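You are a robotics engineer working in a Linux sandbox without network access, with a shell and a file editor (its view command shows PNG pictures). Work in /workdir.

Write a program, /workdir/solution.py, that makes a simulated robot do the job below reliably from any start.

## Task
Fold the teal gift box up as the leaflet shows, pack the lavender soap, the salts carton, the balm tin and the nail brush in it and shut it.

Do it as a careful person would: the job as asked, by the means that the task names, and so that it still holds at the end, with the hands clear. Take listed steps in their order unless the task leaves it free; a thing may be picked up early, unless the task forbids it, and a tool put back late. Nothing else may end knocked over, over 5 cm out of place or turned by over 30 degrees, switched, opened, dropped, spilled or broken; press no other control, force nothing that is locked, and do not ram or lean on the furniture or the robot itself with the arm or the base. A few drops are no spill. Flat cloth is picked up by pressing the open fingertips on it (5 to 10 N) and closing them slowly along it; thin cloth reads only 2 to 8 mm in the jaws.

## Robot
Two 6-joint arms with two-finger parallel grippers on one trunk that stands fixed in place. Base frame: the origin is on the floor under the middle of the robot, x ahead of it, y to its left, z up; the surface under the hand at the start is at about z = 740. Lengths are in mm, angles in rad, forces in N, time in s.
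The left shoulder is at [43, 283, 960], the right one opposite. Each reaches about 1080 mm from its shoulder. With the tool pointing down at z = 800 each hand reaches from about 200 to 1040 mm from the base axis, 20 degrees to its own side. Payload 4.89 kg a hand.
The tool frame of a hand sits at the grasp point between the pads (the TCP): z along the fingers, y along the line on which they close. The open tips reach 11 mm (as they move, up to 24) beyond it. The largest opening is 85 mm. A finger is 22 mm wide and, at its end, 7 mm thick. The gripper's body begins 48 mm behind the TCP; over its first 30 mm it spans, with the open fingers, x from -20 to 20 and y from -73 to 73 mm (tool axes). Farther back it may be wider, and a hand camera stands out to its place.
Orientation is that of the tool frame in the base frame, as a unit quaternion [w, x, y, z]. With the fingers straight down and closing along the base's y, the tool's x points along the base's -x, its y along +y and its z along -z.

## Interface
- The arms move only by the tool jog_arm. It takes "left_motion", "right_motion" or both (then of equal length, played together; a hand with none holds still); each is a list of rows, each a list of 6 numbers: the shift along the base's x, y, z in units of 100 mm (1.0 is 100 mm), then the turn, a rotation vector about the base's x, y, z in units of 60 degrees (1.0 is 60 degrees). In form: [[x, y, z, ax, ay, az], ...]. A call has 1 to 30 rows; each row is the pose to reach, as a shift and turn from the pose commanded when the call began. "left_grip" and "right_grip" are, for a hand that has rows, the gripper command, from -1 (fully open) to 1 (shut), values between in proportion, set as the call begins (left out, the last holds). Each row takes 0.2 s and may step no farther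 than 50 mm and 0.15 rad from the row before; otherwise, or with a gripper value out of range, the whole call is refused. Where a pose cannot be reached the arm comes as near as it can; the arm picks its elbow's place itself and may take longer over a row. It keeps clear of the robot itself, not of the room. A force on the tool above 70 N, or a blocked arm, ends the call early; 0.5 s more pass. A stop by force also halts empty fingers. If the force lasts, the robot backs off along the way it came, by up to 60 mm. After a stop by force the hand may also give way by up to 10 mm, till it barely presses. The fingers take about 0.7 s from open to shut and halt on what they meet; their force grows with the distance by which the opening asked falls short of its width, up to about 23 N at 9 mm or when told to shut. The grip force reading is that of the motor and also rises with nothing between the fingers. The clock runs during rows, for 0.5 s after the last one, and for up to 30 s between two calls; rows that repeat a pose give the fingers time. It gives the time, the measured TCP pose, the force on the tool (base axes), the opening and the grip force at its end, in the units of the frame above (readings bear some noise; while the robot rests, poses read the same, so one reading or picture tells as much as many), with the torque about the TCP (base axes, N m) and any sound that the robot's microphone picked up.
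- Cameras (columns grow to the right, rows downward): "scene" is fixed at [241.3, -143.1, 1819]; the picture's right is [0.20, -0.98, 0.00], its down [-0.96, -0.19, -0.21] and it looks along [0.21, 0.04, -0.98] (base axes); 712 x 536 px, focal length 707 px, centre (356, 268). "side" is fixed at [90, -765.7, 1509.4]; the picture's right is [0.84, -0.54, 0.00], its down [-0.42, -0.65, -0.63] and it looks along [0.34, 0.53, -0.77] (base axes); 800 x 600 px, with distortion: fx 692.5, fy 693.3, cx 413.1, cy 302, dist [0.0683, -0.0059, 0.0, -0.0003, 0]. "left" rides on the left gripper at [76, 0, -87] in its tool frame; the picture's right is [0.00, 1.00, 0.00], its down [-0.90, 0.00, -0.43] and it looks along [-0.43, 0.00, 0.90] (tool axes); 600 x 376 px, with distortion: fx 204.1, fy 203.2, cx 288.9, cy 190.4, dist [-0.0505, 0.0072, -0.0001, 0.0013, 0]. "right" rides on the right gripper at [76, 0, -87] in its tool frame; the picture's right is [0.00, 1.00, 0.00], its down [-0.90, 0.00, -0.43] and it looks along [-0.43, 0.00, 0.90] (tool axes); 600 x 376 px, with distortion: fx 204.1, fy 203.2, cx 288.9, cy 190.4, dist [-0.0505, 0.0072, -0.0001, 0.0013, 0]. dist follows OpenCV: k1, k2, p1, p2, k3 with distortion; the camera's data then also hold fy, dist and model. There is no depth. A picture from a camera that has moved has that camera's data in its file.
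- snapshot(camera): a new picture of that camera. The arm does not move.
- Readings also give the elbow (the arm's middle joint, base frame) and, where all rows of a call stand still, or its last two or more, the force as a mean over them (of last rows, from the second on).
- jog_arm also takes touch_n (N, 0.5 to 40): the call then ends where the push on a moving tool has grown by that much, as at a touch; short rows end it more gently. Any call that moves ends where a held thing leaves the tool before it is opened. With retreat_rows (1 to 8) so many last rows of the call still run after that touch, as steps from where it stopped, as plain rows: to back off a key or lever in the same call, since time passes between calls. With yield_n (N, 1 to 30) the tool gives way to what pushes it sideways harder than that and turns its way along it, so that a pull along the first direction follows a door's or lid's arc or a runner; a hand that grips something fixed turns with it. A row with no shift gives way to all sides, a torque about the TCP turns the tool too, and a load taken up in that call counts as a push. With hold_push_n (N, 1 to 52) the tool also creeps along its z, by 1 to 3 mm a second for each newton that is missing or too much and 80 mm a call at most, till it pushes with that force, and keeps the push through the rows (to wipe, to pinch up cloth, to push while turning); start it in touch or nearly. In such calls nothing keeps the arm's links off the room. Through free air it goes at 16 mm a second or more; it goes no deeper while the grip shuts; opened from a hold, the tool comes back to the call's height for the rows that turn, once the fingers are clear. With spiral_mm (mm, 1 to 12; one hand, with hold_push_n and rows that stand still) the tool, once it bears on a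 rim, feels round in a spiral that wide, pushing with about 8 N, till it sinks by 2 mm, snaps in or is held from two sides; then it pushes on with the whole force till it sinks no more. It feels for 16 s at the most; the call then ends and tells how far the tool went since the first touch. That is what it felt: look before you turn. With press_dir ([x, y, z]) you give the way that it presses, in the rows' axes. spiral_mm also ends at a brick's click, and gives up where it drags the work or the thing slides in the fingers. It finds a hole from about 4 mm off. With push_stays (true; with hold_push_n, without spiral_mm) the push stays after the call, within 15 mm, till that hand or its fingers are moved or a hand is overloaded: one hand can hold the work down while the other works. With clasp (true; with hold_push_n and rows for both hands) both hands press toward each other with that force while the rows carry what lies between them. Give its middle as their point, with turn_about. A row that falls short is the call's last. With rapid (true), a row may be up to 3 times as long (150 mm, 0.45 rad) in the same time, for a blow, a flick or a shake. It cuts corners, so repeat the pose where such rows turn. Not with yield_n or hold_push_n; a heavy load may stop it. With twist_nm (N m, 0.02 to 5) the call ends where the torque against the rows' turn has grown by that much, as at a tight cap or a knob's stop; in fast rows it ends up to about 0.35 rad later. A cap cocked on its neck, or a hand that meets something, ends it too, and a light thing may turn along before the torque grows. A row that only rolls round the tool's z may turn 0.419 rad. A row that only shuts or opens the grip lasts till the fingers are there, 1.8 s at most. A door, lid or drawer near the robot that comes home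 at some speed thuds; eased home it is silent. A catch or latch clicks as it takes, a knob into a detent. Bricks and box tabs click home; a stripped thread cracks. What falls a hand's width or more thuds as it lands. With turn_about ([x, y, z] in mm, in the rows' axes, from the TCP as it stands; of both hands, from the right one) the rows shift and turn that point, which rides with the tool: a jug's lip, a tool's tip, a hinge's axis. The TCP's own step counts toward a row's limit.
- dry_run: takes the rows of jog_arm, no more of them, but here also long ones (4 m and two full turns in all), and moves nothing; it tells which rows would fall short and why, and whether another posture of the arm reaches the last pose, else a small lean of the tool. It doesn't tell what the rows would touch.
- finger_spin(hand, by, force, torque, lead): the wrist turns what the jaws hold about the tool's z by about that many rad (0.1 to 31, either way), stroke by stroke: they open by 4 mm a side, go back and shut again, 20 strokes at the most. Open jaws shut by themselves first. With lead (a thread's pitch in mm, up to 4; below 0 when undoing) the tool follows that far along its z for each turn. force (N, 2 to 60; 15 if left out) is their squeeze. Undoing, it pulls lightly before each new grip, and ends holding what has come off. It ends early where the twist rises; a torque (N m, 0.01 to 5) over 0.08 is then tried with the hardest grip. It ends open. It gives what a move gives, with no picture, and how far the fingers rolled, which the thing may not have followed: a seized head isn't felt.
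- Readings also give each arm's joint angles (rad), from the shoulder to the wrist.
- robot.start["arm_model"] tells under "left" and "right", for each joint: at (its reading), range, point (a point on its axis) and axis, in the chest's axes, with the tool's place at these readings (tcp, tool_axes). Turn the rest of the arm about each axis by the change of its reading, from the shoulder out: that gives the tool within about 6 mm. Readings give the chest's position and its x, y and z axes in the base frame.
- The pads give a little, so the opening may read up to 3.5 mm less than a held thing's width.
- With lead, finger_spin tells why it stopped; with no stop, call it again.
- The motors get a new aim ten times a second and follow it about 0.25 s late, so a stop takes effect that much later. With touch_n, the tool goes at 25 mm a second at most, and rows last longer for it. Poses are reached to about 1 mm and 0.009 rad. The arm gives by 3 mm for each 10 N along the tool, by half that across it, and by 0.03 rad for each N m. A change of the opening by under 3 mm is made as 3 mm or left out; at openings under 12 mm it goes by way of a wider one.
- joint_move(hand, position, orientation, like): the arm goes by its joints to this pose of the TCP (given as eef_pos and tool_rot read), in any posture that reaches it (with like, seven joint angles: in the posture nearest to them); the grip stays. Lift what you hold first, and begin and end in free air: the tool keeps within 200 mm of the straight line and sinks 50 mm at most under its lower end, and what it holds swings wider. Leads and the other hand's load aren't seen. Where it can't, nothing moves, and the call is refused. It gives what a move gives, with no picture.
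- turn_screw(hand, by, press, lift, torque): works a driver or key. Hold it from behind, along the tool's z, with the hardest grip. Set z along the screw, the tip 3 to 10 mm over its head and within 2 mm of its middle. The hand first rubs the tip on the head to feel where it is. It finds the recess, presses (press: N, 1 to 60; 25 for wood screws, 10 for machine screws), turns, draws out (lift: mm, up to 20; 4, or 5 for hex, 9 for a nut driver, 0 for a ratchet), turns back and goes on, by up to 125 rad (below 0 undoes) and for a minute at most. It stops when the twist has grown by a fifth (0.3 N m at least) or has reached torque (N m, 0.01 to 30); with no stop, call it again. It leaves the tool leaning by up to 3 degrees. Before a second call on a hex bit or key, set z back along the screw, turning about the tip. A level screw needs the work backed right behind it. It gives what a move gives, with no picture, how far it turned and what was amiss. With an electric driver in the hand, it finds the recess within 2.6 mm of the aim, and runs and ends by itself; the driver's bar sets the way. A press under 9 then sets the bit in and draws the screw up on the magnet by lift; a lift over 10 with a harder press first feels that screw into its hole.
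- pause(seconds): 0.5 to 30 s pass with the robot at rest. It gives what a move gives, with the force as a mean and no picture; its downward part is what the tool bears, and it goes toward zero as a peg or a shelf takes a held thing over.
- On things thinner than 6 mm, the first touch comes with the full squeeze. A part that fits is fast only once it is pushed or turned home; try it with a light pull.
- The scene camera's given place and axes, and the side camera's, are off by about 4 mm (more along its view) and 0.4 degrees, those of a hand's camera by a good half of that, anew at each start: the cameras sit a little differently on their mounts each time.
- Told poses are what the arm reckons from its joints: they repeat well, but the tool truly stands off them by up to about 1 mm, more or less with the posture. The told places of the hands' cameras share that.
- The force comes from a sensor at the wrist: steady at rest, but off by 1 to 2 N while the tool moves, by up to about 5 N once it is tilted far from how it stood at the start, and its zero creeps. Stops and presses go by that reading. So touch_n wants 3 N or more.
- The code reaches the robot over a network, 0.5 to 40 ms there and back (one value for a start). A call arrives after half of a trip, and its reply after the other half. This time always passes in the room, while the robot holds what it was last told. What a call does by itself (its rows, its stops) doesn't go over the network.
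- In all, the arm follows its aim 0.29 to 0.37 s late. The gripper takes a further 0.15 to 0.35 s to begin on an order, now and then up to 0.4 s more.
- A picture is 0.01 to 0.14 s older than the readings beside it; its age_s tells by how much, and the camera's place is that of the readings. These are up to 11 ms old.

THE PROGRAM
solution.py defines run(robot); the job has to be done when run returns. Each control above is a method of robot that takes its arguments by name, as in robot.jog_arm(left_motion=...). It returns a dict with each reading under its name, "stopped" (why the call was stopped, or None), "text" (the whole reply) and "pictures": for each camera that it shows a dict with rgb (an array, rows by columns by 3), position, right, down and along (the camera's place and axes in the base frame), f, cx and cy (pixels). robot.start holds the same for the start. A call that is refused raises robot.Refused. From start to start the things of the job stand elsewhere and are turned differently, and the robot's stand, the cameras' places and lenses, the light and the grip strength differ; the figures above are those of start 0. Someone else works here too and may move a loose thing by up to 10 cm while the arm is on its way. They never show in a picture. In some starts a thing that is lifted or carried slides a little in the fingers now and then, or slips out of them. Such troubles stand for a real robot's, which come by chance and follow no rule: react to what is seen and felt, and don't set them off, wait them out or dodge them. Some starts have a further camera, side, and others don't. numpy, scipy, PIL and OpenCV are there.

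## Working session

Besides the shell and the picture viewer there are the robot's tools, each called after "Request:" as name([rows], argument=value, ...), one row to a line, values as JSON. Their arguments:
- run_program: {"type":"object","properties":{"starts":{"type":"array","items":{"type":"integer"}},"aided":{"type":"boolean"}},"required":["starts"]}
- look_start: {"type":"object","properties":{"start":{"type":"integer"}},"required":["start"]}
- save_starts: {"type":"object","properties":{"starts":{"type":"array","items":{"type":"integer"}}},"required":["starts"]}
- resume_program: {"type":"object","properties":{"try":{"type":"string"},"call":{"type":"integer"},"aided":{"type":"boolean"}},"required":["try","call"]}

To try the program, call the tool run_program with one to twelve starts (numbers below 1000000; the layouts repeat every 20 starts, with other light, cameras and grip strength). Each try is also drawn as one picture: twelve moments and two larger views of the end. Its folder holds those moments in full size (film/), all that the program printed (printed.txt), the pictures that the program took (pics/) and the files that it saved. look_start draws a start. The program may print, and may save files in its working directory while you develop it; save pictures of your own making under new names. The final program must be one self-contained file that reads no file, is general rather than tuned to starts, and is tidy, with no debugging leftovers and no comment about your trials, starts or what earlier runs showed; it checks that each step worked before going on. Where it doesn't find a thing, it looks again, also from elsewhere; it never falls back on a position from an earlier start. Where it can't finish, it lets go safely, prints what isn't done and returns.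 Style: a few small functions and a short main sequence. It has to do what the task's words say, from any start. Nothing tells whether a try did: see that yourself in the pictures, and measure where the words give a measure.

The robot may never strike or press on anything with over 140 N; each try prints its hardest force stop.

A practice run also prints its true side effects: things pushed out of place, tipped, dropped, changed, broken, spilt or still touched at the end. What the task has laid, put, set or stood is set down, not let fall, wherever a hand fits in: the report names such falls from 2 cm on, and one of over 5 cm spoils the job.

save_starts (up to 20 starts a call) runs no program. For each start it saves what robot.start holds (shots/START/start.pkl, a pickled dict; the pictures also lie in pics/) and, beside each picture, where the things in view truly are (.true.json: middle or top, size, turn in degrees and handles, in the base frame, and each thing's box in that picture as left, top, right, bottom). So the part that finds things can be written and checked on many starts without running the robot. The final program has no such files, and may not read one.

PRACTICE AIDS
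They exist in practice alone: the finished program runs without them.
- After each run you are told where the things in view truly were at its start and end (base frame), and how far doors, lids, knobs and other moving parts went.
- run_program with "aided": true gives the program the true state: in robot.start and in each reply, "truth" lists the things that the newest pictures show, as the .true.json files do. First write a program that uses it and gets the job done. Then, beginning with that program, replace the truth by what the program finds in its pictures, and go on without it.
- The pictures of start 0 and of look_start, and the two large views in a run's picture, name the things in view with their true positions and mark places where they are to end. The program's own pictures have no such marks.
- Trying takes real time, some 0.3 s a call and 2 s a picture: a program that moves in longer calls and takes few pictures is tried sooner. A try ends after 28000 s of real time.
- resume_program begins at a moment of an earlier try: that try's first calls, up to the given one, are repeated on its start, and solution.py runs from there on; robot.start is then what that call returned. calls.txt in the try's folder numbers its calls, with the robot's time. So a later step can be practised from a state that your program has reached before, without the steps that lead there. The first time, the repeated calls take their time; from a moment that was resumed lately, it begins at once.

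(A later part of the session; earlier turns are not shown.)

Request:
run_program(starts=[20,21,22,25,27,29,31,33,36,38], aided=true)

```text
start 20: the program ran to its end; ended at 24 s after 20 calls; force stops 0; side effects: none; picture: runs/019_start20/film.png
truly, at the start (base frame, mm): teal gift box middle [458.0, -221.0, 741.0], turned 164.0 degrees; lavender soap middle [563.0, 76.0, 750.0], turned 14.0 degrees; teal gift box inside top [458.0, -222.0, 743.0], turned 164.0 degrees; salts carton middle [561.0, 228.0, 750.0], turned -148.0 degrees; balm tin middle [410.0, 77.0, 749.0], turned 114.0 degrees; nail brush middle [436.0, 153.0, 750.0], turned -154.0 degrees; boat leaflet middle [751.0, -440.0, 873.0], turned 90.0 degrees; gift box leaflet middle [756.0, 49.0, 873.0], turned -86.0 degrees; teal gift box left side middle [561.0, -250.0, 741.0], turned to -0.0 degrees (shut 90.0, open 0.0); teal gift box left back ear middle [531.0, -353.0, 741.0], turned to 0.0 degrees (shut 90.0, open 0.0); teal gift box left front ear middle [591.0, -147.0, 741.0], turned to -0.0 degrees (shut 90.0, open 0.0); teal gift box left lid wing middle [492.0, -452.0, 741.0], turned to 0.0 degrees (shut 90.0, open 0.0); teal gift box back wall middle [428.0, -324.0, 741.0], turned to -0.0 degrees (shut 90.0, open 0.0); teal gift box front wall middle [488.0, -117.0, 741.0], turned to -0.0 degrees (shut 90.0, open 0.0); teal gift box wall top middle [496.0, -90.0, 741.0], turned to -0.0 degrees (shut 90.0, open 0.0); teal gift box lid middle [400.0, -422.0, 741.0], turned to 0.0 degrees (shut 90.0, open 0.0)
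truly, at the end (base frame, mm): teal gift box middle [458.0, -221.0, 741.0], turned 164.0 degrees; lavender soap middle [563.0, 76.0, 750.0], turned 14.0 degrees; teal gift box inside top [458.0, -222.0, 743.0], turned 164.0 degrees; salts carton middle [561.0, 228.0, 750.0], turned -148.0 degrees; balm tin middle [410.0, 77.0, 749.0], turned 114.0 degrees; nail brush middle [436.0, 153.0, 750.0], turned -154.0 degrees; teal gift box inner wall middle [504.0, -62.0, 741.0], turned to -0.0 degrees (shut 90.0, open 0.0); teal gift box right front ear middle [385.0, -88.0, 741.0], turned to -0.0 degrees (shut 90.0, open 0.0); teal gift box wall top middle [496.0, -90.0, 741.0], turned to -0.0 degrees (shut 90.0, open 0.0); teal gift box lid flap middle [373.0, -515.0, 741.0], turned to 0.0 degrees (shut 90.0, open 0.0); teal gift box front wall middle [488.0, -117.0, 741.0], turned to -0.0 degrees (shut 90.0, open 0.0); teal gift box left lid wing middle [492.0, -452.0, 741.0], turned to 0.0 degrees (shut 90.0, open 0.0); teal gift box lid middle [400.0, -422.0, 741.0], turned to 0.0 degrees (shut 90.0, open 0.0); teal gift box right lid wing middle [306.0, -398.0, 741.0], turned to 0.0 degrees (shut 90.0, open 0.0); gift box leaflet middle [756.0, 49.0, 873.0], turned -86.0 degrees; teal gift box back wall middle [428.0, -324.0, 741.0], turned to -0.0 degrees (shut 90.0, open 0.0)
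truly, parts that move: teal gift box left side turns from 90 (shut) to 0 (open) degrees: -0 at the start, -0 to -0 on the way, -0 at the end; teal gift box left back ear turns from 90 (shut) to 0 (open) degrees: 0 at the start, 0 to 0 on the way, 0 at the end; teal gift box left front ear turns from 90 (shut) to 0 (open) degrees: -0 at the start, -0 to -0 on the way, -0 at the end; teal gift box left lid wing turns from 90 (shut) to 0 (open) degrees: 0 at the start, 0 to 0 on the way, 0 at the end; teal gift box back wall turns from 90 (shut) to 0 (open) degrees: -0 at the start, -0 to -0 on the way, -0 at the end; teal gift box front wall turns from 90 (shut) to 0 (open) degrees: -0 at the start, -0 to -0 on the way, -0 at the end; teal gift box wall top turns from 90 (shut) to 0 (open) degrees: -0 at the start, -0 to -0 on the way, -0 at the end; teal gift box lid turns from 90 (shut) to 0 (open) degrees: 0 at the start, 0 to 0 on the way, 0 at the end

start 21: the program ran to its end; ended at 28 s after 20 calls; force stops 0; side effects: none; picture: runs/019_start21/film.png
truly, at the start (base frame, mm): teal gift box middle [392.0, -102.0, 741.0], turned 175.0 degrees; lavender soap middle [420.0, 197.0, 750.0], turned -19.0 degrees; teal gift box inside top [392.0, -103.0, 743.0], turned 175.0 degrees; salts carton middle [446.0, 331.0, 750.0], turned 118.0 degrees; balm tin middle [329.0, 225.0, 749.0], turned -59.0 degrees; nail brush middle [370.0, 321.0, 750.0], turned 85.0 degrees; gift box leaflet middle [637.0, 159.0, 873.0], turned -86.0 degrees; teal gift box left front ear middle [509.0, -4.0, 741.0], turned to -0.0 degrees (shut 90.0, open 0.0); teal gift box left side middle [499.0, -111.0, 741.0], turned to -0.0 degrees (shut 90.0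, open 0.0); teal gift box front wall middle [402.0, 5.0, 741.0], turned to -0.0 degrees (shut 90.0, open 0.0); teal gift box wall top middle [405.0, 34.0, 741.0], turned to -0.0 degrees (shut 90.0, open 0.0); teal gift box inner wall middle [407.0, 62.0, 741.0], turned to -0.0 degrees (shut 90.0, open 0.0); teal gift box left back ear middle [489.0, -218.0, 741.0], turned to 0.0 degrees (shut 90.0, open 0.0); teal gift box right front ear middle [296.0, 15.0, 741.0], turned to -0.0 degrees (shut 90.0, open 0.0); teal gift box back wall middle [383.0, -209.0, 741.0], turned to -0.0 degrees (shut 90.0, open 0.0); teal gift box right side middle [286.0, -92.0, 741.0], turned to -0.0 degrees (shut 90.0, open 0.0)
truly, at the end (base frame, mm): teal gift box middle [392.0, -102.0, 741.0], turned 175.0 degrees; lavender soap middle [420.0, 197.0, 750.0], turned -19.0 degrees; teal gift box inside top [392.0, -103.0, 743.0], turned 175.0 degrees; salts carton middle [446.0, 331.0, 750.0], turned 118.0 degrees; balm tin middle [329.0, 225.0, 749.0], turned -59.0 degrees; nail brush middle [370.0, 321.0, 750.0], turned 85.0 degrees; teal gift box inner wall middle [407.0, 62.0, 741.0], turned to -0.0 degrees (shut 90.0, open 0.0); gift box leaflet middle [637.0, 159.0, 873.0], turned -86.0 degrees; teal gift box wall top middle [405.0, 34.0, 741.0], turned to -0.0 degrees (shut 90.0, open 0.0); teal gift box lid flap middle [365.0, -407.0, 741.0], turned to 0.0 degrees (shut 90.0, open 0.0); teal gift box right front ear middle [296.0, 15.0, 741.0], turned to -0.0 degrees (shut 90.0, open 0.0); teal gift box front wall middle [402.0, 5.0, 741.0], turned to -0.0 degrees (shut 90.0, open 0.0); teal gift box left lid wing middle [470.0, -322.0, 741.0], turned to 0.0 degrees (shut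 90.0, open 0.0); teal gift box lid middle [374.0, -310.0, 741.0], turned to 0.0 degrees (shut 90.0, open 0.0); boat leaflet middle [651.0, -340.0, 873.0], turned 90.0 degrees; teal gift box left front ear middle [509.0, -4.0, 741.0], turned to -0.0 degrees (shut 90.0, open 0.0)
truly, parts that move: teal gift box left front ear turns from 90 (shut) to 0 (open) degrees: -0 at the start, -0 to -0 on the way, -0 at the end; teal gift box left side turns from 90 (shut) to 0 (open) degrees: -0 at the start, -0 to -0 on the way, -0 at the end; teal gift box front wall turns from 90 (shut) to 0 (open) degrees: -0 at the start, -0 to -0 on the way, -0 at the end; teal gift box wall top turns from 90 (shut) to 0 (open) degrees: -0 at the start, -0 to -0 on the way, -0 at the end; teal gift box inner wall turns from 90 (shut) to 0 (open) degrees: -0 at the start, -0 to -0 on the way, -0 at the end; teal gift box left back ear turns from 90 (shut) to 0 (open) degrees: 0 at the start, 0 to 0 on the way, 0 at the end; teal gift box right front ear turns from 90 (shut) to 0 (open) degrees: -0 at the start, -0 to -0 on the way, -0 at the end; teal gift box back wall turns from 90 (shut) to 0 (open) degrees: -0 at the start, -0 to -0 on the way, -0 at the end

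start 22: the program ran to its end; ended at 27 s after 20 calls; force stops 0; side effects: none; picture: runs/019_start22/film.png
truly, at the start (base frame, mm): teal gift box middle [494.0, -26.0, 741.0], turned -167.0 degrees; lavender soap middle [628.0, 192.0, 750.0], turned 106.0 degrees; teal gift box inside top [494.0, -28.0, 743.0], turned -167.0 degrees; salts carton middle [543.0, 213.0, 750.0], turned -132.0 degrees; balm tin middle [437.0, 223.0, 749.0], turned 134.0 degrees; nail brush middle [520.0, 365.0, 750.0], turned -27.0 degrees; teal gift box left side middle [598.0, -2.0, 741.0], turned to -0.0 degrees (shut 90.0, open 0.0); teal gift box left back ear middle [622.0, -106.0, 741.0], turned to 0.0 degrees (shut 90.0, open 0.0); teal gift box back wall middle [518.0, -131.0, 741.0], turned to -0.0 degrees (shut 90.0, open 0.0); teal gift box left front ear middle [574.0, 103.0, 741.0], turned to -0.0 degrees (shut 90.0, open 0.0); teal gift box front wall middle [469.0, 78.0, 741.0], turned to -0.0 degrees (shut 90.0, open 0.0); teal gift box right side middle [390.0, -51.0, 741.0], turned to -0.0 degrees (shut 90.0, open 0.0); teal gift box right back ear middle [414.0, -155.0, 741.0], turned to 0.0 degrees (shut 90.0, open 0.0); teal gift box left lid wing middle [637.0, -211.0, 741.0], turned to 0.0 degrees (shut 90.0, open 0.0); teal gift box lid middle [542.0, -230.0, 741.0], turned to 0.0 degrees (shut 90.0, open 0.0); teal gift box wall top middle [463.0, 106.0, 741.0], turned to -0.0 degrees (shut 90.0, open 0.0)
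truly, at the end (base frame, mm): teal gift box middle [494.0, -26.0, 741.0], turned -167.0 degrees; lavender soap middle [628.0, 192.0, 750.0], turned 106.0 degrees; teal gift box inside top [494.0, -28.0, 743.0], turned -167.0 degrees; salts carton middle [543.0, 213.0, 750.0], turned -132.0 degrees; balm tin middle [437.0, 223.0, 749.0], turned 134.0 degrees; nail brush middle [520.0, 365.0, 750.0], turned -27.0 degrees; teal gift box inner wall middle [456.0, 134.0, 741.0], turned to -0.0 degrees (shut 90.0, open 0.0); teal gift box wall top middle [463.0, 106.0, 741.0], turned to -0.0 degrees (shut 90.0, open 0.0); teal gift box left front ear middle [574.0, 103.0, 741.0], turned to -0.0 degrees (shut 90.0, open 0.0); teal gift box front wall middle [469.0, 78.0, 741.0], turned to -0.0 degrees (shut 90.0, open 0.0); gift box leaflet middle [807.0, 170.0, 873.0], turned -93.0 degrees; teal gift box right front ear middle [365.0, 54.0, 741.0], turned to -0.0 degrees (shut 90.0, open 0.0); teal gift box lid flap middle [564.0, -325.0, 741.0], turned to 0.0 degrees (shut 90.0, open 0.0); teal gift box left side middle [598.0, -2.0, 741.0], turned to -0.0 degrees (shut 90.0, open 0.0); teal gift box right lid wing middle [448.0, -255.0, 741.0], turned to 0.0 degrees (shut 90.0, open 0.0); teal gift box lid middle [542.0, -230.0, 741.0], turned to 0.0 degrees (shut 90.0, open 0.0)
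truly, parts that move: teal gift box left side turns from 90 (shut) to 0 (open) degrees: -0 at the start, -0 to -0 on the way, -0 at the end; teal gift box left back ear turns from 90 (shut) to 0 (open) degrees: 0 at the start, 0 to 0 on the way, 0 at the end; teal gift box back wall turns from 90 (shut) to 0 (open) degrees: -0 at the start, -0 to -0 on the way, -0 at the end; teal gift box left front ear turns from 90 (shut) to 0 (open) degrees: -0 at the start, -0 to -0 on the way, -0 at the end; teal gift box front wall turns from 90 (shut) to 0 (open) degrees: -0 at the start, -0 to -0 on the way, -0 at the end; teal gift box right side turns from 90 (shut) to 0 (open) degrees: -0 at the start, -0 to -0 on the way, -0 at the end; teal gift box right back ear turns from 90 (shut) to 0 (open) degrees: 0 at the start, 0 to 0 on the way, 0 at the end; teal gift box left lid wing turns from 90 (shut) to 0 (open) degrees: 0 at the start, 0 to 0 on the way, 0 at the end

start 25: the program ran to its end; ended at 30 s after 20 calls; force stops 0; side effects: none; picture: runs/019_start25/film.png
truly, at the start (base frame, mm): teal gift box middle [526.0, -197.0, 741.0], turned -170.0 degrees; lavender soap middle [622.0, 38.0, 750.0], turned -101.0 degrees; teal gift box inside top [526.0, -199.0, 743.0], turned -170.0 degrees; salts carton middle [510.0, 58.0, 750.0], turned 57.0 degrees; balm tin middle [464.0, 150.0, 749.0], turned -43.0 degrees; nail brush middle [601.0, 198.0, 750.0], turned 112.0 degrees; teal gift box left back ear middle [650.0, -283.0, 741.0], turned to 0.0 degrees (shut 90.0, open 0.0); teal gift box left lid wing middle [659.0, -389.0, 741.0], turned to 0.0 degrees (shut 90.0, open 0.0); teal gift box back wall middle [545.0, -303.0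, 741.0], turned to -0.0 degrees (shut 90.0, open 0.0); teal gift box lid middle [563.0, -403.0, 741.0], turned to 0.0 degrees (shut 90.0, open 0.0); boat leaflet middle [801.0, -490.0, 873.0], turned 90.0 degrees; teal gift box left side middle [631.0, -178.0, 741.0], turned to -0.0 degrees (shut 90.0, open 0.0); teal gift box lid flap middle [580.0, -499.0, 741.0], turned to 0.0 degrees (shut 90.0, open 0.0); teal gift box right lid wing middle [468.0, -424.0, 741.0], turned to 0.0 degrees (shut 90.0, open 0.0); teal gift box right back ear middle [439.0, -321.0, 741.0], turned to 0.0 degrees (shut 90.0, open 0.0); teal gift box inner wall middle [496.0, -35.0, 741.0], turned to -0.0 degrees (shut 90.0, open 0.0)
truly, at the end (base frame, mm): teal gift box middle [526.0, -197.0, 741.0], turned -170.0 degrees; lavender soap middle [622.0, 38.0, 750.0], turned -101.0 degrees; teal gift box inside top [526.0, -199.0, 743.0], turned -170.0 degrees; salts carton middle [510.0, 58.0, 750.0], turned 57.0 degrees; balm tin middle [464.0, 150.0, 749.0], turned -43.0 degrees; nail brush middle [601.0, 198.0, 750.0], turned 112.0 degrees; teal gift box inner wall middle [496.0, -35.0, 741.0], turned to -0.0 degrees (shut 90.0, open 0.0); teal gift box left front ear middle [612.0, -73.0, 741.0], turned to -0.0 degrees (shut 90.0, open 0.0); teal gift box right lid wing middle [468.0, -424.0, 741.0], turned to 0.0 degrees (shut 90.0, open 0.0); teal gift box wall top middle [502.0, -63.0, 741.0], turned to -0.0 degrees (shut 90.0, open 0.0); gift box leaflet middle [815.0, -43.0, 873.0], turned -89.0 degrees; teal gift box lid flap middle [580.0, -499.0, 741.0], turned to 0.0 degrees (shut 90.0, open 0.0); teal gift box front wall middle [507.0, -92.0, 741.0], turned to -0.0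 degrees (shut 90.0, open 0.0); teal gift box lid middle [563.0, -403.0, 741.0], turned to 0.0 degrees (shut 90.0, open 0.0); teal gift box right back ear middle [439.0, -321.0, 741.0], turned to 0.0 degrees (shut 90.0, open 0.0); teal gift box back wall middle [545.0, -303.0, 741.0], turned to -0.0 degrees (shut 90.0, open 0.0)
truly, parts that move: teal gift box left back ear turns from 90 (shut) to 0 (open) degrees: 0 at the start, 0 to 0 on the way, 0 at the end; teal gift box left lid wing turns from 90 (shut) to 0 (open) degrees: 0 at the start, 0 to 0 on the way, 0 at the end; teal gift box back wall turns from 90 (shut) to 0 (open) degrees: -0 at the start, -0 to -0 on the way, -0 at the end; teal gift box lid turns from 90 (shut) to 0 (open) degrees: 0 at the start, 0 to 0 on the way, 0 at the end; teal gift box left side turns from 90 (shut) to 0 (open) degrees: -0 at the start, -0 to -0 on the way, -0 at the end; teal gift box lid flap turns from 90 (shut) to 0 (open) degrees: 0 at the start, 0 to 0 on the way, 0 at the end; teal gift box right lid wing turns from 90 (shut) to 0 (open) degrees: 0 at the start, 0 to 0 on the way, 0 at the end; teal gift box right back ear turns from 90 (shut) to 0 (open) degrees: 0 at the start, 0 to 0 on the way, 0 at the end

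start 27: the program ran to its end; ended at 29 s after 20 calls; force stops 0; side effects: none; picture: runs/019_start27/film.png
truly, at the start (base frame, mm): teal gift box middle [413.0, -136.0, 741.0], turned 160.0 degrees; lavender soap middle [539.0, 167.0, 750.0], turned -66.0 degrees; teal gift box inside top [413.0, -137.0, 743.0], turned 160.0 degrees; salts carton middle [402.0, 297.0, 750.0], turned 46.0 degrees; balm tin middle [335.0, 150.0, 749.0], turned 70.0 degrees; nail brush middle [322.0, 353.0, 750.0], turned 101.0 degrees; teal gift box left front ear middle [550.0, -71.0, 741.0], turned to -0.0 degrees (shut 90.0, open 0.0); gift box leaflet middle [705.0, 125.0, 873.0], turned -92.0 degrees; teal gift box inner wall middle [469.0, 19.0, 741.0], turned to -0.0 degrees (shut 90.0, open 0.0); teal gift box wall top middle [459.0, -7.0, 741.0], turned to -0.0 degrees (shut 90.0, open 0.0); teal gift box front wall middle [449.0, -35.0, 741.0], turned to -0.0 degrees (shut 90.0, open 0.0); teal gift box left side middle [514.0, -172.0, 741.0], turned to -0.0 degrees (shut 90.0, open 0.0); teal gift box right front ear middle [349.0, 2.0, 741.0], turned to -0.0 degrees (shut 90.0, open 0.0); teal gift box right side middle [312.0, -99.0, 741.0], turned to -0.0 degrees (shut 90.0, open 0.0); teal gift box left back ear middle [478.0, -272.0, 741.0], turned to 0.0 degrees (shut 90.0, open 0.0); teal gift box back wall middle [377.0, -237.0, 741.0], turned to -0.0 degrees (shut 90.0, open 0.0)
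truly, at the end (base frame, mm): teal gift box middle [413.0, -136.0, 741.0], turned 160.0 degrees; lavender soap middle [539.0, 167.0, 750.0], turned -66.0 degrees; teal gift box inside top [413.0, -137.0, 743.0], turned 160.0 degrees; salts carton middle [402.0, 297.0, 750.0], turned 46.0 degrees; balm tin middle [335.0, 150.0, 749.0], turned 70.0 degrees; nail brush middle [322.0, 353.0, 750.0], turned 101.0 degrees; teal gift box lid flap middle [310.0, -424.0, 741.0], turned to 0.0 degrees (shut 90.0, open 0.0); teal gift box left lid wing middle [432.0, -368.0, 741.0], turned to 0.0 degrees (shut 90.0, open 0.0); teal gift box lid middle [342.0, -333.0, 741.0], turned to 0.0 degrees (shut 90.0, open 0.0); teal gift box right front ear middle [349.0, 2.0, 741.0], turned to -0.0 degrees (shut 90.0, open 0.0); teal gift box inner wall middle [469.0, 19.0, 741.0], turned to -0.0 degrees (shut 90.0, open 0.0); teal gift box left back ear middle [478.0, -272.0, 741.0], turned to 0.0 degrees (shut 90.0, open 0.0); teal gift box wall top middle [459.0, -7.0, 741.0], turned to -0.0 degrees (shut 90.0, open 0.0); teal gift box right lid wing middle [250.0, -303.0, 741.0], turned to 0.0 degrees (shut 90.0, open 0.0); boat leaflet middle [701.0, -340.0, 873.0], turned 90.0 degrees; teal gift box back wall middle [377.0, -237.0, 741.0], turned to -0.0 degrees (shut 90.0, open 0.0)
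truly, parts that move: teal gift box left front ear turns from 90 (shut) to 0 (open) degrees: -0 at the start, -0 to -0 on the way, -0 at the end; teal gift box inner wall turns from 90 (shut) to 0 (open) degrees: -0 at the start, -0 to -0 on the way, -0 at the end; teal gift box wall top turns from 90 (shut) to 0 (open) degrees: -0 at the start, -0 to -0 on the way, -0 at the end; teal gift box front wall turns from 90 (shut) to 0 (open) degrees: -0 at the start, -0 to -0 on the way, -0 at the end; teal gift box left side turns from 90 (shut) to 0 (open) degrees: -0 at the start, -0 to -0 on the way, -0 at the end; teal gift box right front ear turns from 90 (shut) to 0 (open) degrees: -0 at the start, -0 to -0 on the way, -0 at the end; teal gift box right side turns from 90 (shut) to 0 (open) degrees: -0 at the start, -0 to -0 on the way, -0 at the end; teal gift box left back ear turns from 90 (shut) to 0 (open) degrees: 0 at the start, 0 to 0 on the way, 0 at the end

start 29: the program ran to its end; ended at 29 s after 20 calls; force stops 0; side effects: none; picture: runs/019_start29/film.png
truly, at the start (base frame, mm): teal gift box middle [461.0, 11.0, 741.0], turned -175.0 degrees; lavender soap middle [291.0, 201.0, 750.0], turned 81.0 degrees; teal gift box inside top [461.0, 9.0, 743.0], turned -175.0 degrees; salts carton middle [377.0, 381.0, 750.0], turned -48.0 degrees; balm tin middle [563.0, 310.0, 749.0], turned -73.0 degrees; nail brush middle [406.0, 285.0, 750.0], turned -100.0 degrees; teal gift box front wall middle [452.0, 118.0, 741.0], turned to -0.0 degrees (shut 90.0, open 0.0); teal gift box left side middle [568.0, 20.0, 741.0], turned to -0.0 degrees (shut 90.0, open 0.0); teal gift box wall top middle [449.0, 147.0, 741.0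], turned to -0.0 degrees (shut 90.0, open 0.0); teal gift box left front ear middle [559.0, 128.0, 741.0], turned to -0.0 degrees (shut 90.0, open 0.0); teal gift box right side middle [355.0, 2.0, 741.0], turned to -0.0 degrees (shut 90.0, open 0.0); teal gift box inner wall middle [447.0, 175.0, 741.0], turned to -0.0 degrees (shut 90.0, open 0.0); teal gift box right front ear middle [345.0, 109.0, 741.0], turned to -0.0 degrees (shut 90.0, open 0.0); teal gift box back wall middle [471.0, -96.0, 741.0], turned to -0.0 degrees (shut 90.0, open 0.0); teal gift box left back ear middle [577.0, -86.0, 741.0], turned to 0.0 degrees (shut 90.0, open 0.0); gift box leaflet middle [705.0, 212.0, 873.0], turned -91.0 degrees
truly, at the end (base frame, mm): teal gift box middle [461.0, 11.0, 741.0], turned -175.0 degrees; lavender soap middle [291.0, 201.0, 750.0], turned 81.0 degrees; teal gift box inside top [461.0, 9.0, 743.0], turned -175.0 degrees; salts carton middle [377.0, 381.0, 750.0], turned -48.0 degrees; balm tin middle [563.0, 310.0, 749.0], turned -73.0 degrees; nail brush middle [406.0, 285.0, 750.0], turned -100.0 degrees; teal gift box inner wall middle [447.0, 175.0, 741.0], turned to -0.0 degrees (shut 90.0, open 0.0); teal gift box wall top middle [449.0, 147.0, 741.0], turned to -0.0 degrees (shut 90.0, open 0.0); teal gift box front wall middle [452.0, 118.0, 741.0], turned to -0.0 degrees (shut 90.0, open 0.0); teal gift box right front ear middle [345.0, 109.0, 741.0], turned to -0.0 degrees (shut 90.0, open 0.0); teal gift box left front ear middle [559.0, 128.0, 741.0], turned to -0.0 degrees (shut 90.0, open 0.0); gift box leaflet middle [705.0, 212.0, 873.0], turned -91.0 degrees; teal gift box right side middle [355.0, 2.0, 741.0], turned to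 -0.0 degrees (shut 90.0, open 0.0); teal gift box left side middle [568.0, 20.0, 741.0], turned to -0.0 degrees (shut 90.0, open 0.0); teal gift box lid flap middle [488.0, -294.0, 741.0], turned to 0.0 degrees (shut 90.0, open 0.0); teal gift box back wall middle [471.0, -96.0, 741.0], turned to -0.0 degrees (shut 90.0, open 0.0)
truly, parts that move: teal gift box front wall turns from 90 (shut) to 0 (open) degrees: -0 at the start, -0 to -0 on the way, -0 at the end; teal gift box left side turns from 90 (shut) to 0 (open) degrees: -0 at the start, -0 to -0 on the way, -0 at the end; teal gift box wall top turns from 90 (shut) to 0 (open) degrees: -0 at the start, -0 to -0 on the way, -0 at the end; teal gift box left front ear turns from 90 (shut) to 0 (open) degrees: -0 at the start, -0 to -0 on the way, -0 at the end; teal gift box right side turns from 90 (shut) to 0 (open) degrees: -0 at the start, -0 to -0 on the way, -0 at the end; teal gift box inner wall turns from 90 (shut) to 0 (open) degrees: -0 at the start, -0 to -0 on the way, -0 at the end; teal gift box right front ear turns from 90 (shut) to 0 (open) degrees: -0 at the start, -0 to -0 on the way, -0 at the end; teal gift box back wall turns from 90 (shut) to 0 (open) degrees: -0 at the start, -0 to -0 on the way, -0 at the end

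start 31: the program ran to its end; ended at 26 s after 20 calls; force stops 0; side effects: none; picture: runs/019_start31/film.png
truly, at the start (base frame, mm): teal gift box middle [395.0, -162.0, 741.0], turned 166.0 degrees; lavender soap middle [387.0, 142.0, 750.0], turned -78.0 degrees; teal gift box inside top [395.0, -163.0, 743.0], turned 166.0 degrees; salts carton middle [484.0, 83.0, 750.0], turned -18.0 degrees; balm tin middle [468.0, 179.0, 749.0], turned -28.0 degrees; nail brush middle [319.0, 48.0, 750.0], turned -138.0 degrees; gift box leaflet middle [698.0, 30.0, 873.0], turned -84.0 degrees; teal gift box left side middle [499.0, -187.0, 741.0], turned to -0.0 degrees (shut 90.0, open 0.0); teal gift box left front ear middle [525.0, -83.0, 741.0], turned to -0.0 degrees (shut 90.0, open 0.0); teal gift box left back ear middle [474.0, -291.0, 741.0], turned to 0.0 degrees (shut 90.0, open 0.0); boat leaflet middle [701.0, -490.0, 873.0], turned 90.0 degrees; boat hull middle [905.0, -270.0, 764.0], turned 90.0 degrees; teal gift box front wall middle [421.0, -57.0, 741.0], turned to -0.0 degrees (shut 90.0, open 0.0); teal gift box left lid wing middle [438.0, -391.0, 741.0], turned to 0.0 degrees (shut 90.0, open 0.0); teal gift box wall top middle [428.0, -29.0, 741.0], turned to -0.0 degrees (shut 90.0, open 0.0); teal gift box back wall middle [370.0, -266.0, 741.0], turned to -0.0 degrees (shut 90.0, open 0.0)
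truly, at the end (base frame, mm): teal gift box middle [395.0, -162.0, 741.0], turned 166.0 degrees; lavender soap middle [387.0, 142.0, 750.0], turned -78.0 degrees; teal gift box inside top [395.0, -163.0, 743.0], turned 166.0 degrees; salts carton middle [484.0, 83.0, 750.0], turned -18.0 degrees; balm tin middle [468.0, 179.0, 749.0], turned -28.0 degrees; nail brush middle [319.0, 48.0, 750.0], turned -138.0 degrees; teal gift box right front ear middle [317.0, -32.0, 741.0], turned to -0.0 degrees (shut 90.0, open 0.0); teal gift box inner wall middle [435.0, -2.0, 741.0], turned to -0.0 degrees (shut 90.0, open 0.0); teal gift box wall top middle [428.0, -29.0, 741.0], turned to -0.0 degrees (shut 90.0, open 0.0); teal gift box front wall middle [421.0, -57.0, 741.0], turned to -0.0 degrees (shut 90.0, open 0.0); teal gift box right side middle [291.0, -136.0, 741.0], turned to -0.0 degrees (shut 90.0, open 0.0); teal gift box left front ear middle [525.0, -83.0, 741.0], turned to -0.0 degrees (shut 90.0, open 0.0); teal gift box lid flap middle [322.0, -459.0, 741.0], turned to 0.0 degrees (shut 90.0, open 0.0); teal gift box right back ear middle [266.0, -240.0, 741.0], turned to 0.0 degrees (shut 90.0, open 0.0); teal gift box left lid wing middle [438.0, -391.0, 741.0], turned to 0.0 degrees (shut 90.0, open 0.0); teal gift box left side middle [499.0, -187.0, 741.0], turned to -0.0 degrees (shut 90.0, open 0.0)
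truly, parts that move: teal gift box left side turns from 90 (shut) to 0 (open) degrees: -0 at the start, -0 to -0 on the way, -0 at the end; teal gift box left front ear turns from 90 (shut) to 0 (open) degrees: -0 at the start, -0 to -0 on the way, -0 at the end; teal gift box left back ear turns from 90 (shut) to 0 (open) degrees: 0 at the start, 0 to 0 on the way, 0 at the end; teal gift box front wall turns from 90 (shut) to 0 (open) degrees: -0 at the start, -0 to -0 on the way, -0 at the end; teal gift box left lid wing turns from 90 (shut) to 0 (open) degrees: 0 at the start, 0 to 0 on the way, 0 at the end; teal gift box wall top turns from 90 (shut) to 0 (open) degrees: -0 at the start, -0 to -0 on the way, -0 at the end; teal gift box back wall turns from 90 (shut) to 0 (open) degrees: -0 at the start, -0 to -0 on the way, -0 at the end; teal gift box inner wall turns from 90 (shut) to 0 (open) degrees: -0 at the start, -0 to -0 on the way, -0 at the end

start 33: the program ran to its end; ended at 29 s after 20 calls; force stops 0; side effects: none; picture: runs/019_start33/film.png
truly, at the start (base frame, mm): teal gift box middle [391.0, -23.0, 741.0], turned -175.0 degrees; lavender soap middle [476.0, 197.0, 750.0], turned -134.0 degrees; teal gift box inside top [391.0, -24.0, 743.0], turned -175.0 degrees; salts carton middle [462.0, 302.0, 750.0], turned -86.0 degrees; balm tin middle [390.0, 238.0, 749.0], turned -57.0 degrees; nail brush middle [277.0, 215.0, 750.0], turned -21.0 degrees; gift box leaflet middle [662.0, 115.0, 873.0], turned -90.0 degrees; teal gift box left side middle [498.0, -13.0, 741.0], turned to -0.0 degrees (shut 90.0, open 0.0); teal gift box left back ear middle [508.0, -119.0, 741.0], turned to 0.0 degrees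 (shut 90.0, open 0.0); teal gift box left front ear middle [487.0, 94.0, 741.0], turned to -0.0 degrees (shut 90.0, open 0.0); teal gift box back wall middle [401.0, -130.0, 741.0], turned to -0.0 degrees (shut 90.0, open 0.0); teal gift box front wall middle [381.0, 84.0, 741.0], turned to -0.0 degrees (shut 90.0, open 0.0); teal gift box left lid wing middle [507.0, -225.0, 741.0], turned to 0.0 degrees (shut 90.0, open 0.0); teal gift box wall top middle [378.0, 113.0, 741.0], turned to -0.0 degrees (shut 90.0, open 0.0); teal gift box inner wall middle [375.0, 141.0, 741.0], turned to -0.0 degrees (shut 90.0, open 0.0); teal gift box lid middle [411.0, -231.0, 741.0], turned to 0.0 degrees (shut 90.0, open 0.0)
truly, at the end (base frame, mm): teal gift box middle [391.0, -23.0, 741.0], turned -175.0 degrees; lavender soap middle [476.0, 197.0, 750.0], turned -134.0 degrees; teal gift box inside top [391.0, -24.0, 743.0], turned -175.0 degrees; salts carton middle [462.0, 302.0, 750.0], turned -86.0 degrees; balm tin middle [390.0, 238.0, 749.0], turned -57.0 degrees; nail brush middle [277.0, 215.0, 750.0], turned -21.0 degrees; teal gift box inner wall middle [375.0, 141.0, 741.0], turned to -0.0 degrees (shut 90.0, open 0.0); teal gift box wall top middle [378.0, 113.0, 741.0], turned to -0.0 degrees (shut 90.0, open 0.0); teal gift box right front ear middle [274.0, 74.0, 741.0], turned to -0.0 degrees (shut 90.0, open 0.0); teal gift box front wall middle [381.0, 84.0, 741.0], turned to -0.0 degrees (shut 90.0, open 0.0); teal gift box left front ear middle [487.0, 94.0, 741.0], turned to -0.0 degrees (shut 90.0, open 0.0); teal gift box right side middle [284.0, -33.0, 741.0], turned to -0.0 degrees (shut 90.0, open 0.0); teal gift box left side middle [498.0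, -13.0, 741.0], turned to -0.0 degrees (shut 90.0, open 0.0); teal gift box lid flap middle [420.0, -328.0, 741.0], turned to 0.0 degrees (shut 90.0, open 0.0); boat leaflet middle [651.0, -340.0, 873.0], turned 90.0 degrees; teal gift box right back ear middle [295.0, -139.0, 741.0], turned to 0.0 degrees (shut 90.0, open 0.0)
truly, parts that move: teal gift box left side turns from 90 (shut) to 0 (open) degrees: -0 at the start, -0 to -0 on the way, -0 at the end; teal gift box left back ear turns from 90 (shut) to 0 (open) degrees: 0 at the start, 0 to 0 on the way, 0 at the end; teal gift box left front ear turns from 90 (shut) to 0 (open) degrees: -0 at the start, -0 to -0 on the way, -0 at the end; teal gift box back wall turns from 90 (shut) to 0 (open) degrees: -0 at the start, -0 to -0 on the way, -0 at the end; teal gift box front wall turns from 90 (shut) to 0 (open) degrees: -0 at the start, -0 to -0 on the way, -0 at the end; teal gift box left lid wing turns from 90 (shut) to 0 (open) degrees: 0 at the start, 0 to 0 on the way, 0 at the end; teal gift box wall top turns from 90 (shut) to 0 (open) degrees: -0 at the start, -0 to -0 on the way, -0 at the end; teal gift box inner wall turns from 90 (shut) to 0 (open) degrees: -0 at the start, -0 to -0 on the way, -0 at the end

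start 36: the program ran to its end; ended at 28 s after 20 calls; force stops 0; side effects: none; picture: runs/019_start36/film.png
truly, at the start (base frame, mm): teal gift box middle [378.0, -41.0, 741.0], turned -175.0 degrees; lavender soap middle [327.0, 318.0, 750.0], turned 83.0 degrees; teal gift box inside top [378.0, -42.0, 743.0], turned -175.0 degrees; salts carton middle [468.0, 180.0, 750.0], turned -2.0 degrees; balm tin middle [385.0, 217.0, 749.0], turned 23.0 degrees; nail brush middle [296.0, 178.0, 750.0], turned 107.0 degrees; gift box leaflet middle [681.0, 190.0, 873.0], turned -82.0 degrees; teal gift box left side middle [485.0, -32.0, 741.0], turned to -0.0 degrees (shut 90.0, open 0.0); teal gift box left back ear middle [494.0, -138.0, 741.0], turned to 0.0 degrees (shut 90.0, open 0.0); teal gift box left front ear middle [476.0, 76.0, 741.0], turned to -0.0 degrees (shut 90.0, open 0.0); teal gift box back wall middle [388.0, -148.0, 741.0], turned to -0.0 degrees (shut 90.0, open 0.0); teal gift box front wall middle [369.0, 66.0, 741.0], turned to -0.0 degrees (shut 90.0, open 0.0); teal gift box left lid wing middle [493.0, -244.0, 741.0], turned to 0.0 degrees (shut 90.0, open 0.0); teal gift box wall top middle [367.0, 95.0, 741.0], turned to -0.0 degrees (shut 90.0, open 0.0); teal gift box inner wall middle [364.0, 123.0, 741.0], turned to -0.0 degrees (shut 90.0, open 0.0); teal gift box lid middle [396.0, -249.0, 741.0], turned to 0.0 degrees (shut 90.0, open 0.0)
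truly, at the end (base frame, mm): teal gift box middle [378.0, -41.0, 741.0], turned -175.0 degrees; lavender soap middle [327.0, 318.0, 750.0], turned 83.0 degrees; teal gift box inside top [378.0, -42.0, 743.0], turned -175.0 degrees; salts carton middle [468.0, 180.0, 750.0], turned -2.0 degrees; balm tin middle [385.0, 217.0, 749.0], turned 23.0 degrees; nail brush middle [296.0, 178.0, 750.0], turned 107.0 degrees; teal gift box inner wall middle [364.0, 123.0, 741.0], turned to -0.0 degrees (shut 90.0, open 0.0); teal gift box wall top middle [367.0, 95.0, 741.0], turned to -0.0 degrees (shut 90.0, open 0.0); teal gift box right front ear middle [262.0, 57.0, 741.0], turned to -0.0 degrees (shut 90.0, open 0.0); teal gift box front wall middle [369.0, 66.0, 741.0], turned to -0.0 degrees (shut 90.0, open 0.0); teal gift box left front ear middle [476.0, 76.0, 741.0], turned to -0.0 degrees (shut 90.0, open 0.0); teal gift box right side middle [272.0, -50.0, 741.0], turned to -0.0 degrees (shut 90.0, open 0.0); teal gift box left side middle [485.0, -32.0, 741.0], turned to -0.0 degrees (shut 90.0, open 0.0); teal gift box lid flap middle [405.0, -346.0, 741.0], turned to 0.0 degrees (shut 90.0, open 0.0); teal gift box right back ear middle [281.0, -156.0, 741.0], turned to 0.0 degrees (shut 90.0, open 0.0); teal gift box back wall middle [388.0, -148.0, 741.0], turned to -0.0 degrees (shut 90.0, open 0.0)
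truly, parts that move: teal gift box left side turns from 90 (shut) to 0 (open) degrees: -0 at the start, -0 to -0 on the way, -0 at the end; teal gift box left back ear turns from 90 (shut) to 0 (open) degrees: 0 at the start, 0 to 0 on the way, 0 at the end; teal gift box left front ear turns from 90 (shut) to 0 (open) degrees: -0 at the start, -0 to -0 on the way, -0 at the end; teal gift box back wall turns from 90 (shut) to 0 (open) degrees: -0 at the start, -0 to -0 on the way, -0 at the end; teal gift box front wall turns from 90 (shut) to 0 (open) degrees: -0 at the start, -0 to -0 on the way, -0 at the end; teal gift box left lid wing turns from 90 (shut) to 0 (open) degrees: 0 at the start, 0 to 0 on the way, 0 at the end; teal gift box wall top turns from 90 (shut) to 0 (open) degrees: -0 at the start, -0 to -0 on the way, -0 at the end; teal gift box inner wall turns from 90 (shut) to 0 (open) degrees: -0 at the start, -0 to -0 on the way, -0 at the end

start 38: the program ran to its end; ended at 26 s after 20 calls; force stops 0; side effects: none; picture: runs/019_start38/film.png
truly, at the start (base frame, mm): teal gift box middle [526.0, -126.0, 741.0], turned 174.0 degrees; lavender soap middle [650.0, 294.0, 750.0], turned 175.0 degrees; teal gift box inside top [526.0, -128.0, 743.0], turned 174.0 degrees; salts carton middle [641.0, 148.0, 750.0], turned 62.0 degrees; balm tin middle [658.0, 66.0, 749.0], turned -179.0 degrees; nail brush middle [534.0, 141.0, 750.0], turned 47.0 degrees; teal gift box left side middle [633.0, -138.0, 741.0], turned to -0.0 degrees (shut 90.0, open 0.0); teal gift box back wall middle [515.0, -233.0, 741.0], turned to -0.0 degrees (shut 90.0, open 0.0); teal gift box front wall middle [538.0, -20.0, 741.0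], turned to -0.0 degrees (shut 90.0, open 0.0); teal gift box right side middle [420.0, -115.0, 741.0], turned to -0.0 degrees (shut 90.0, open 0.0); teal gift box left back ear middle [621.0, -244.0, 741.0], turned to 0.0 degrees (shut 90.0, open 0.0); teal gift box wall top middle [541.0, 9.0, 741.0], turned to -0.0 degrees (shut 90.0, open 0.0); teal gift box left front ear middle [644.0, -31.0, 741.0], turned to -0.0 degrees (shut 90.0, open 0.0); teal gift box right back ear middle [409.0, -221.0, 741.0], turned to 0.0 degrees (shut 90.0, open 0.0); teal gift box right front ear middle [431.0, -8.0, 741.0], turned to -0.0 degrees (shut 90.0, open 0.0); teal gift box inner wall middle [544.0, 37.0, 741.0], turned to -0.0 degrees (shut 90.0, open 0.0)
truly, at the end (base frame, mm): teal gift box middle [526.0, -126.0, 741.0], turned 174.0 degrees; lavender soap middle [650.0, 294.0, 750.0], turned 175.0 degrees; teal gift box inside top [526.0, -128.0, 743.0], turned 174.0 degrees; salts carton middle [641.0, 148.0, 750.0], turned 62.0 degrees; balm tin middle [658.0, 66.0, 749.0], turned -179.0 degrees; nail brush middle [534.0, 141.0, 750.0], turned 47.0 degrees; teal gift box inner wall middle [544.0, 37.0, 741.0], turned to -0.0 degrees (shut 90.0, open 0.0); teal gift box wall top middle [541.0, 9.0, 741.0], turned to -0.0 degrees (shut 90.0, open 0.0); teal gift box front wall middle [538.0, -20.0, 741.0], turned to -0.0 degrees (shut 90.0, open 0.0); teal gift box right front ear middle [431.0, -8.0, 741.0], turned to -0.0 degrees (shut 90.0, open 0.0); teal gift box left front ear middle [644.0, -31.0, 741.0], turned to -0.0 degrees (shut 90.0, open 0.0); gift box leaflet middle [806.0, 47.0, 873.0], turned -89.0 degrees; teal gift box right side middle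 [420.0, -115.0, 741.0], turned to -0.0 degrees (shut 90.0, open 0.0); teal gift box lid flap middle [494.0, -431.0, 741.0], turned to 0.0 degrees (shut 90.0, open 0.0); teal gift box left side middle [633.0, -138.0, 741.0], turned to -0.0 degrees (shut 90.0, open 0.0); teal gift box right lid wing middle [408.0, -328.0, 741.0], turned to 0.0 degrees (shut 90.0, open 0.0)
truly, parts that move: teal gift box left side turns from 90 (shut) to 0 (open) degrees: -0 at the start, -0 to -0 on the way, -0 at the end; teal gift box back wall turns from 90 (shut) to 0 (open) degrees: -0 at the start, -0 to -0 on the way, -0 at the end; teal gift box front wall turns from 90 (shut) to 0 (open) degrees: -0 at the start, -0 to -0 on the way, -0 at the end; teal gift box right side turns from 90 (shut) to 0 (open) degrees: -0 at the start, -0 to -0 on the way, -0 at the end; teal gift box left back ear turns from 90 (shut) to 0 (open) degrees: 0 at the start, 0 to 0 on the way, 0 at the end; teal gift box wall top turns from 90 (shut) to 0 (open) degrees: -0 at the start, -0 to -0 on the way, -0 at the end; teal gift box left front ear turns from 90 (shut) to 0 (open) degrees: -0 at the start, -0 to -0 on the way, -0 at the end; teal gift box right back ear turns from 90 (shut) to 0 (open) degrees: 0 at the start, 0 to 0 on the way, 0 at the end
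```

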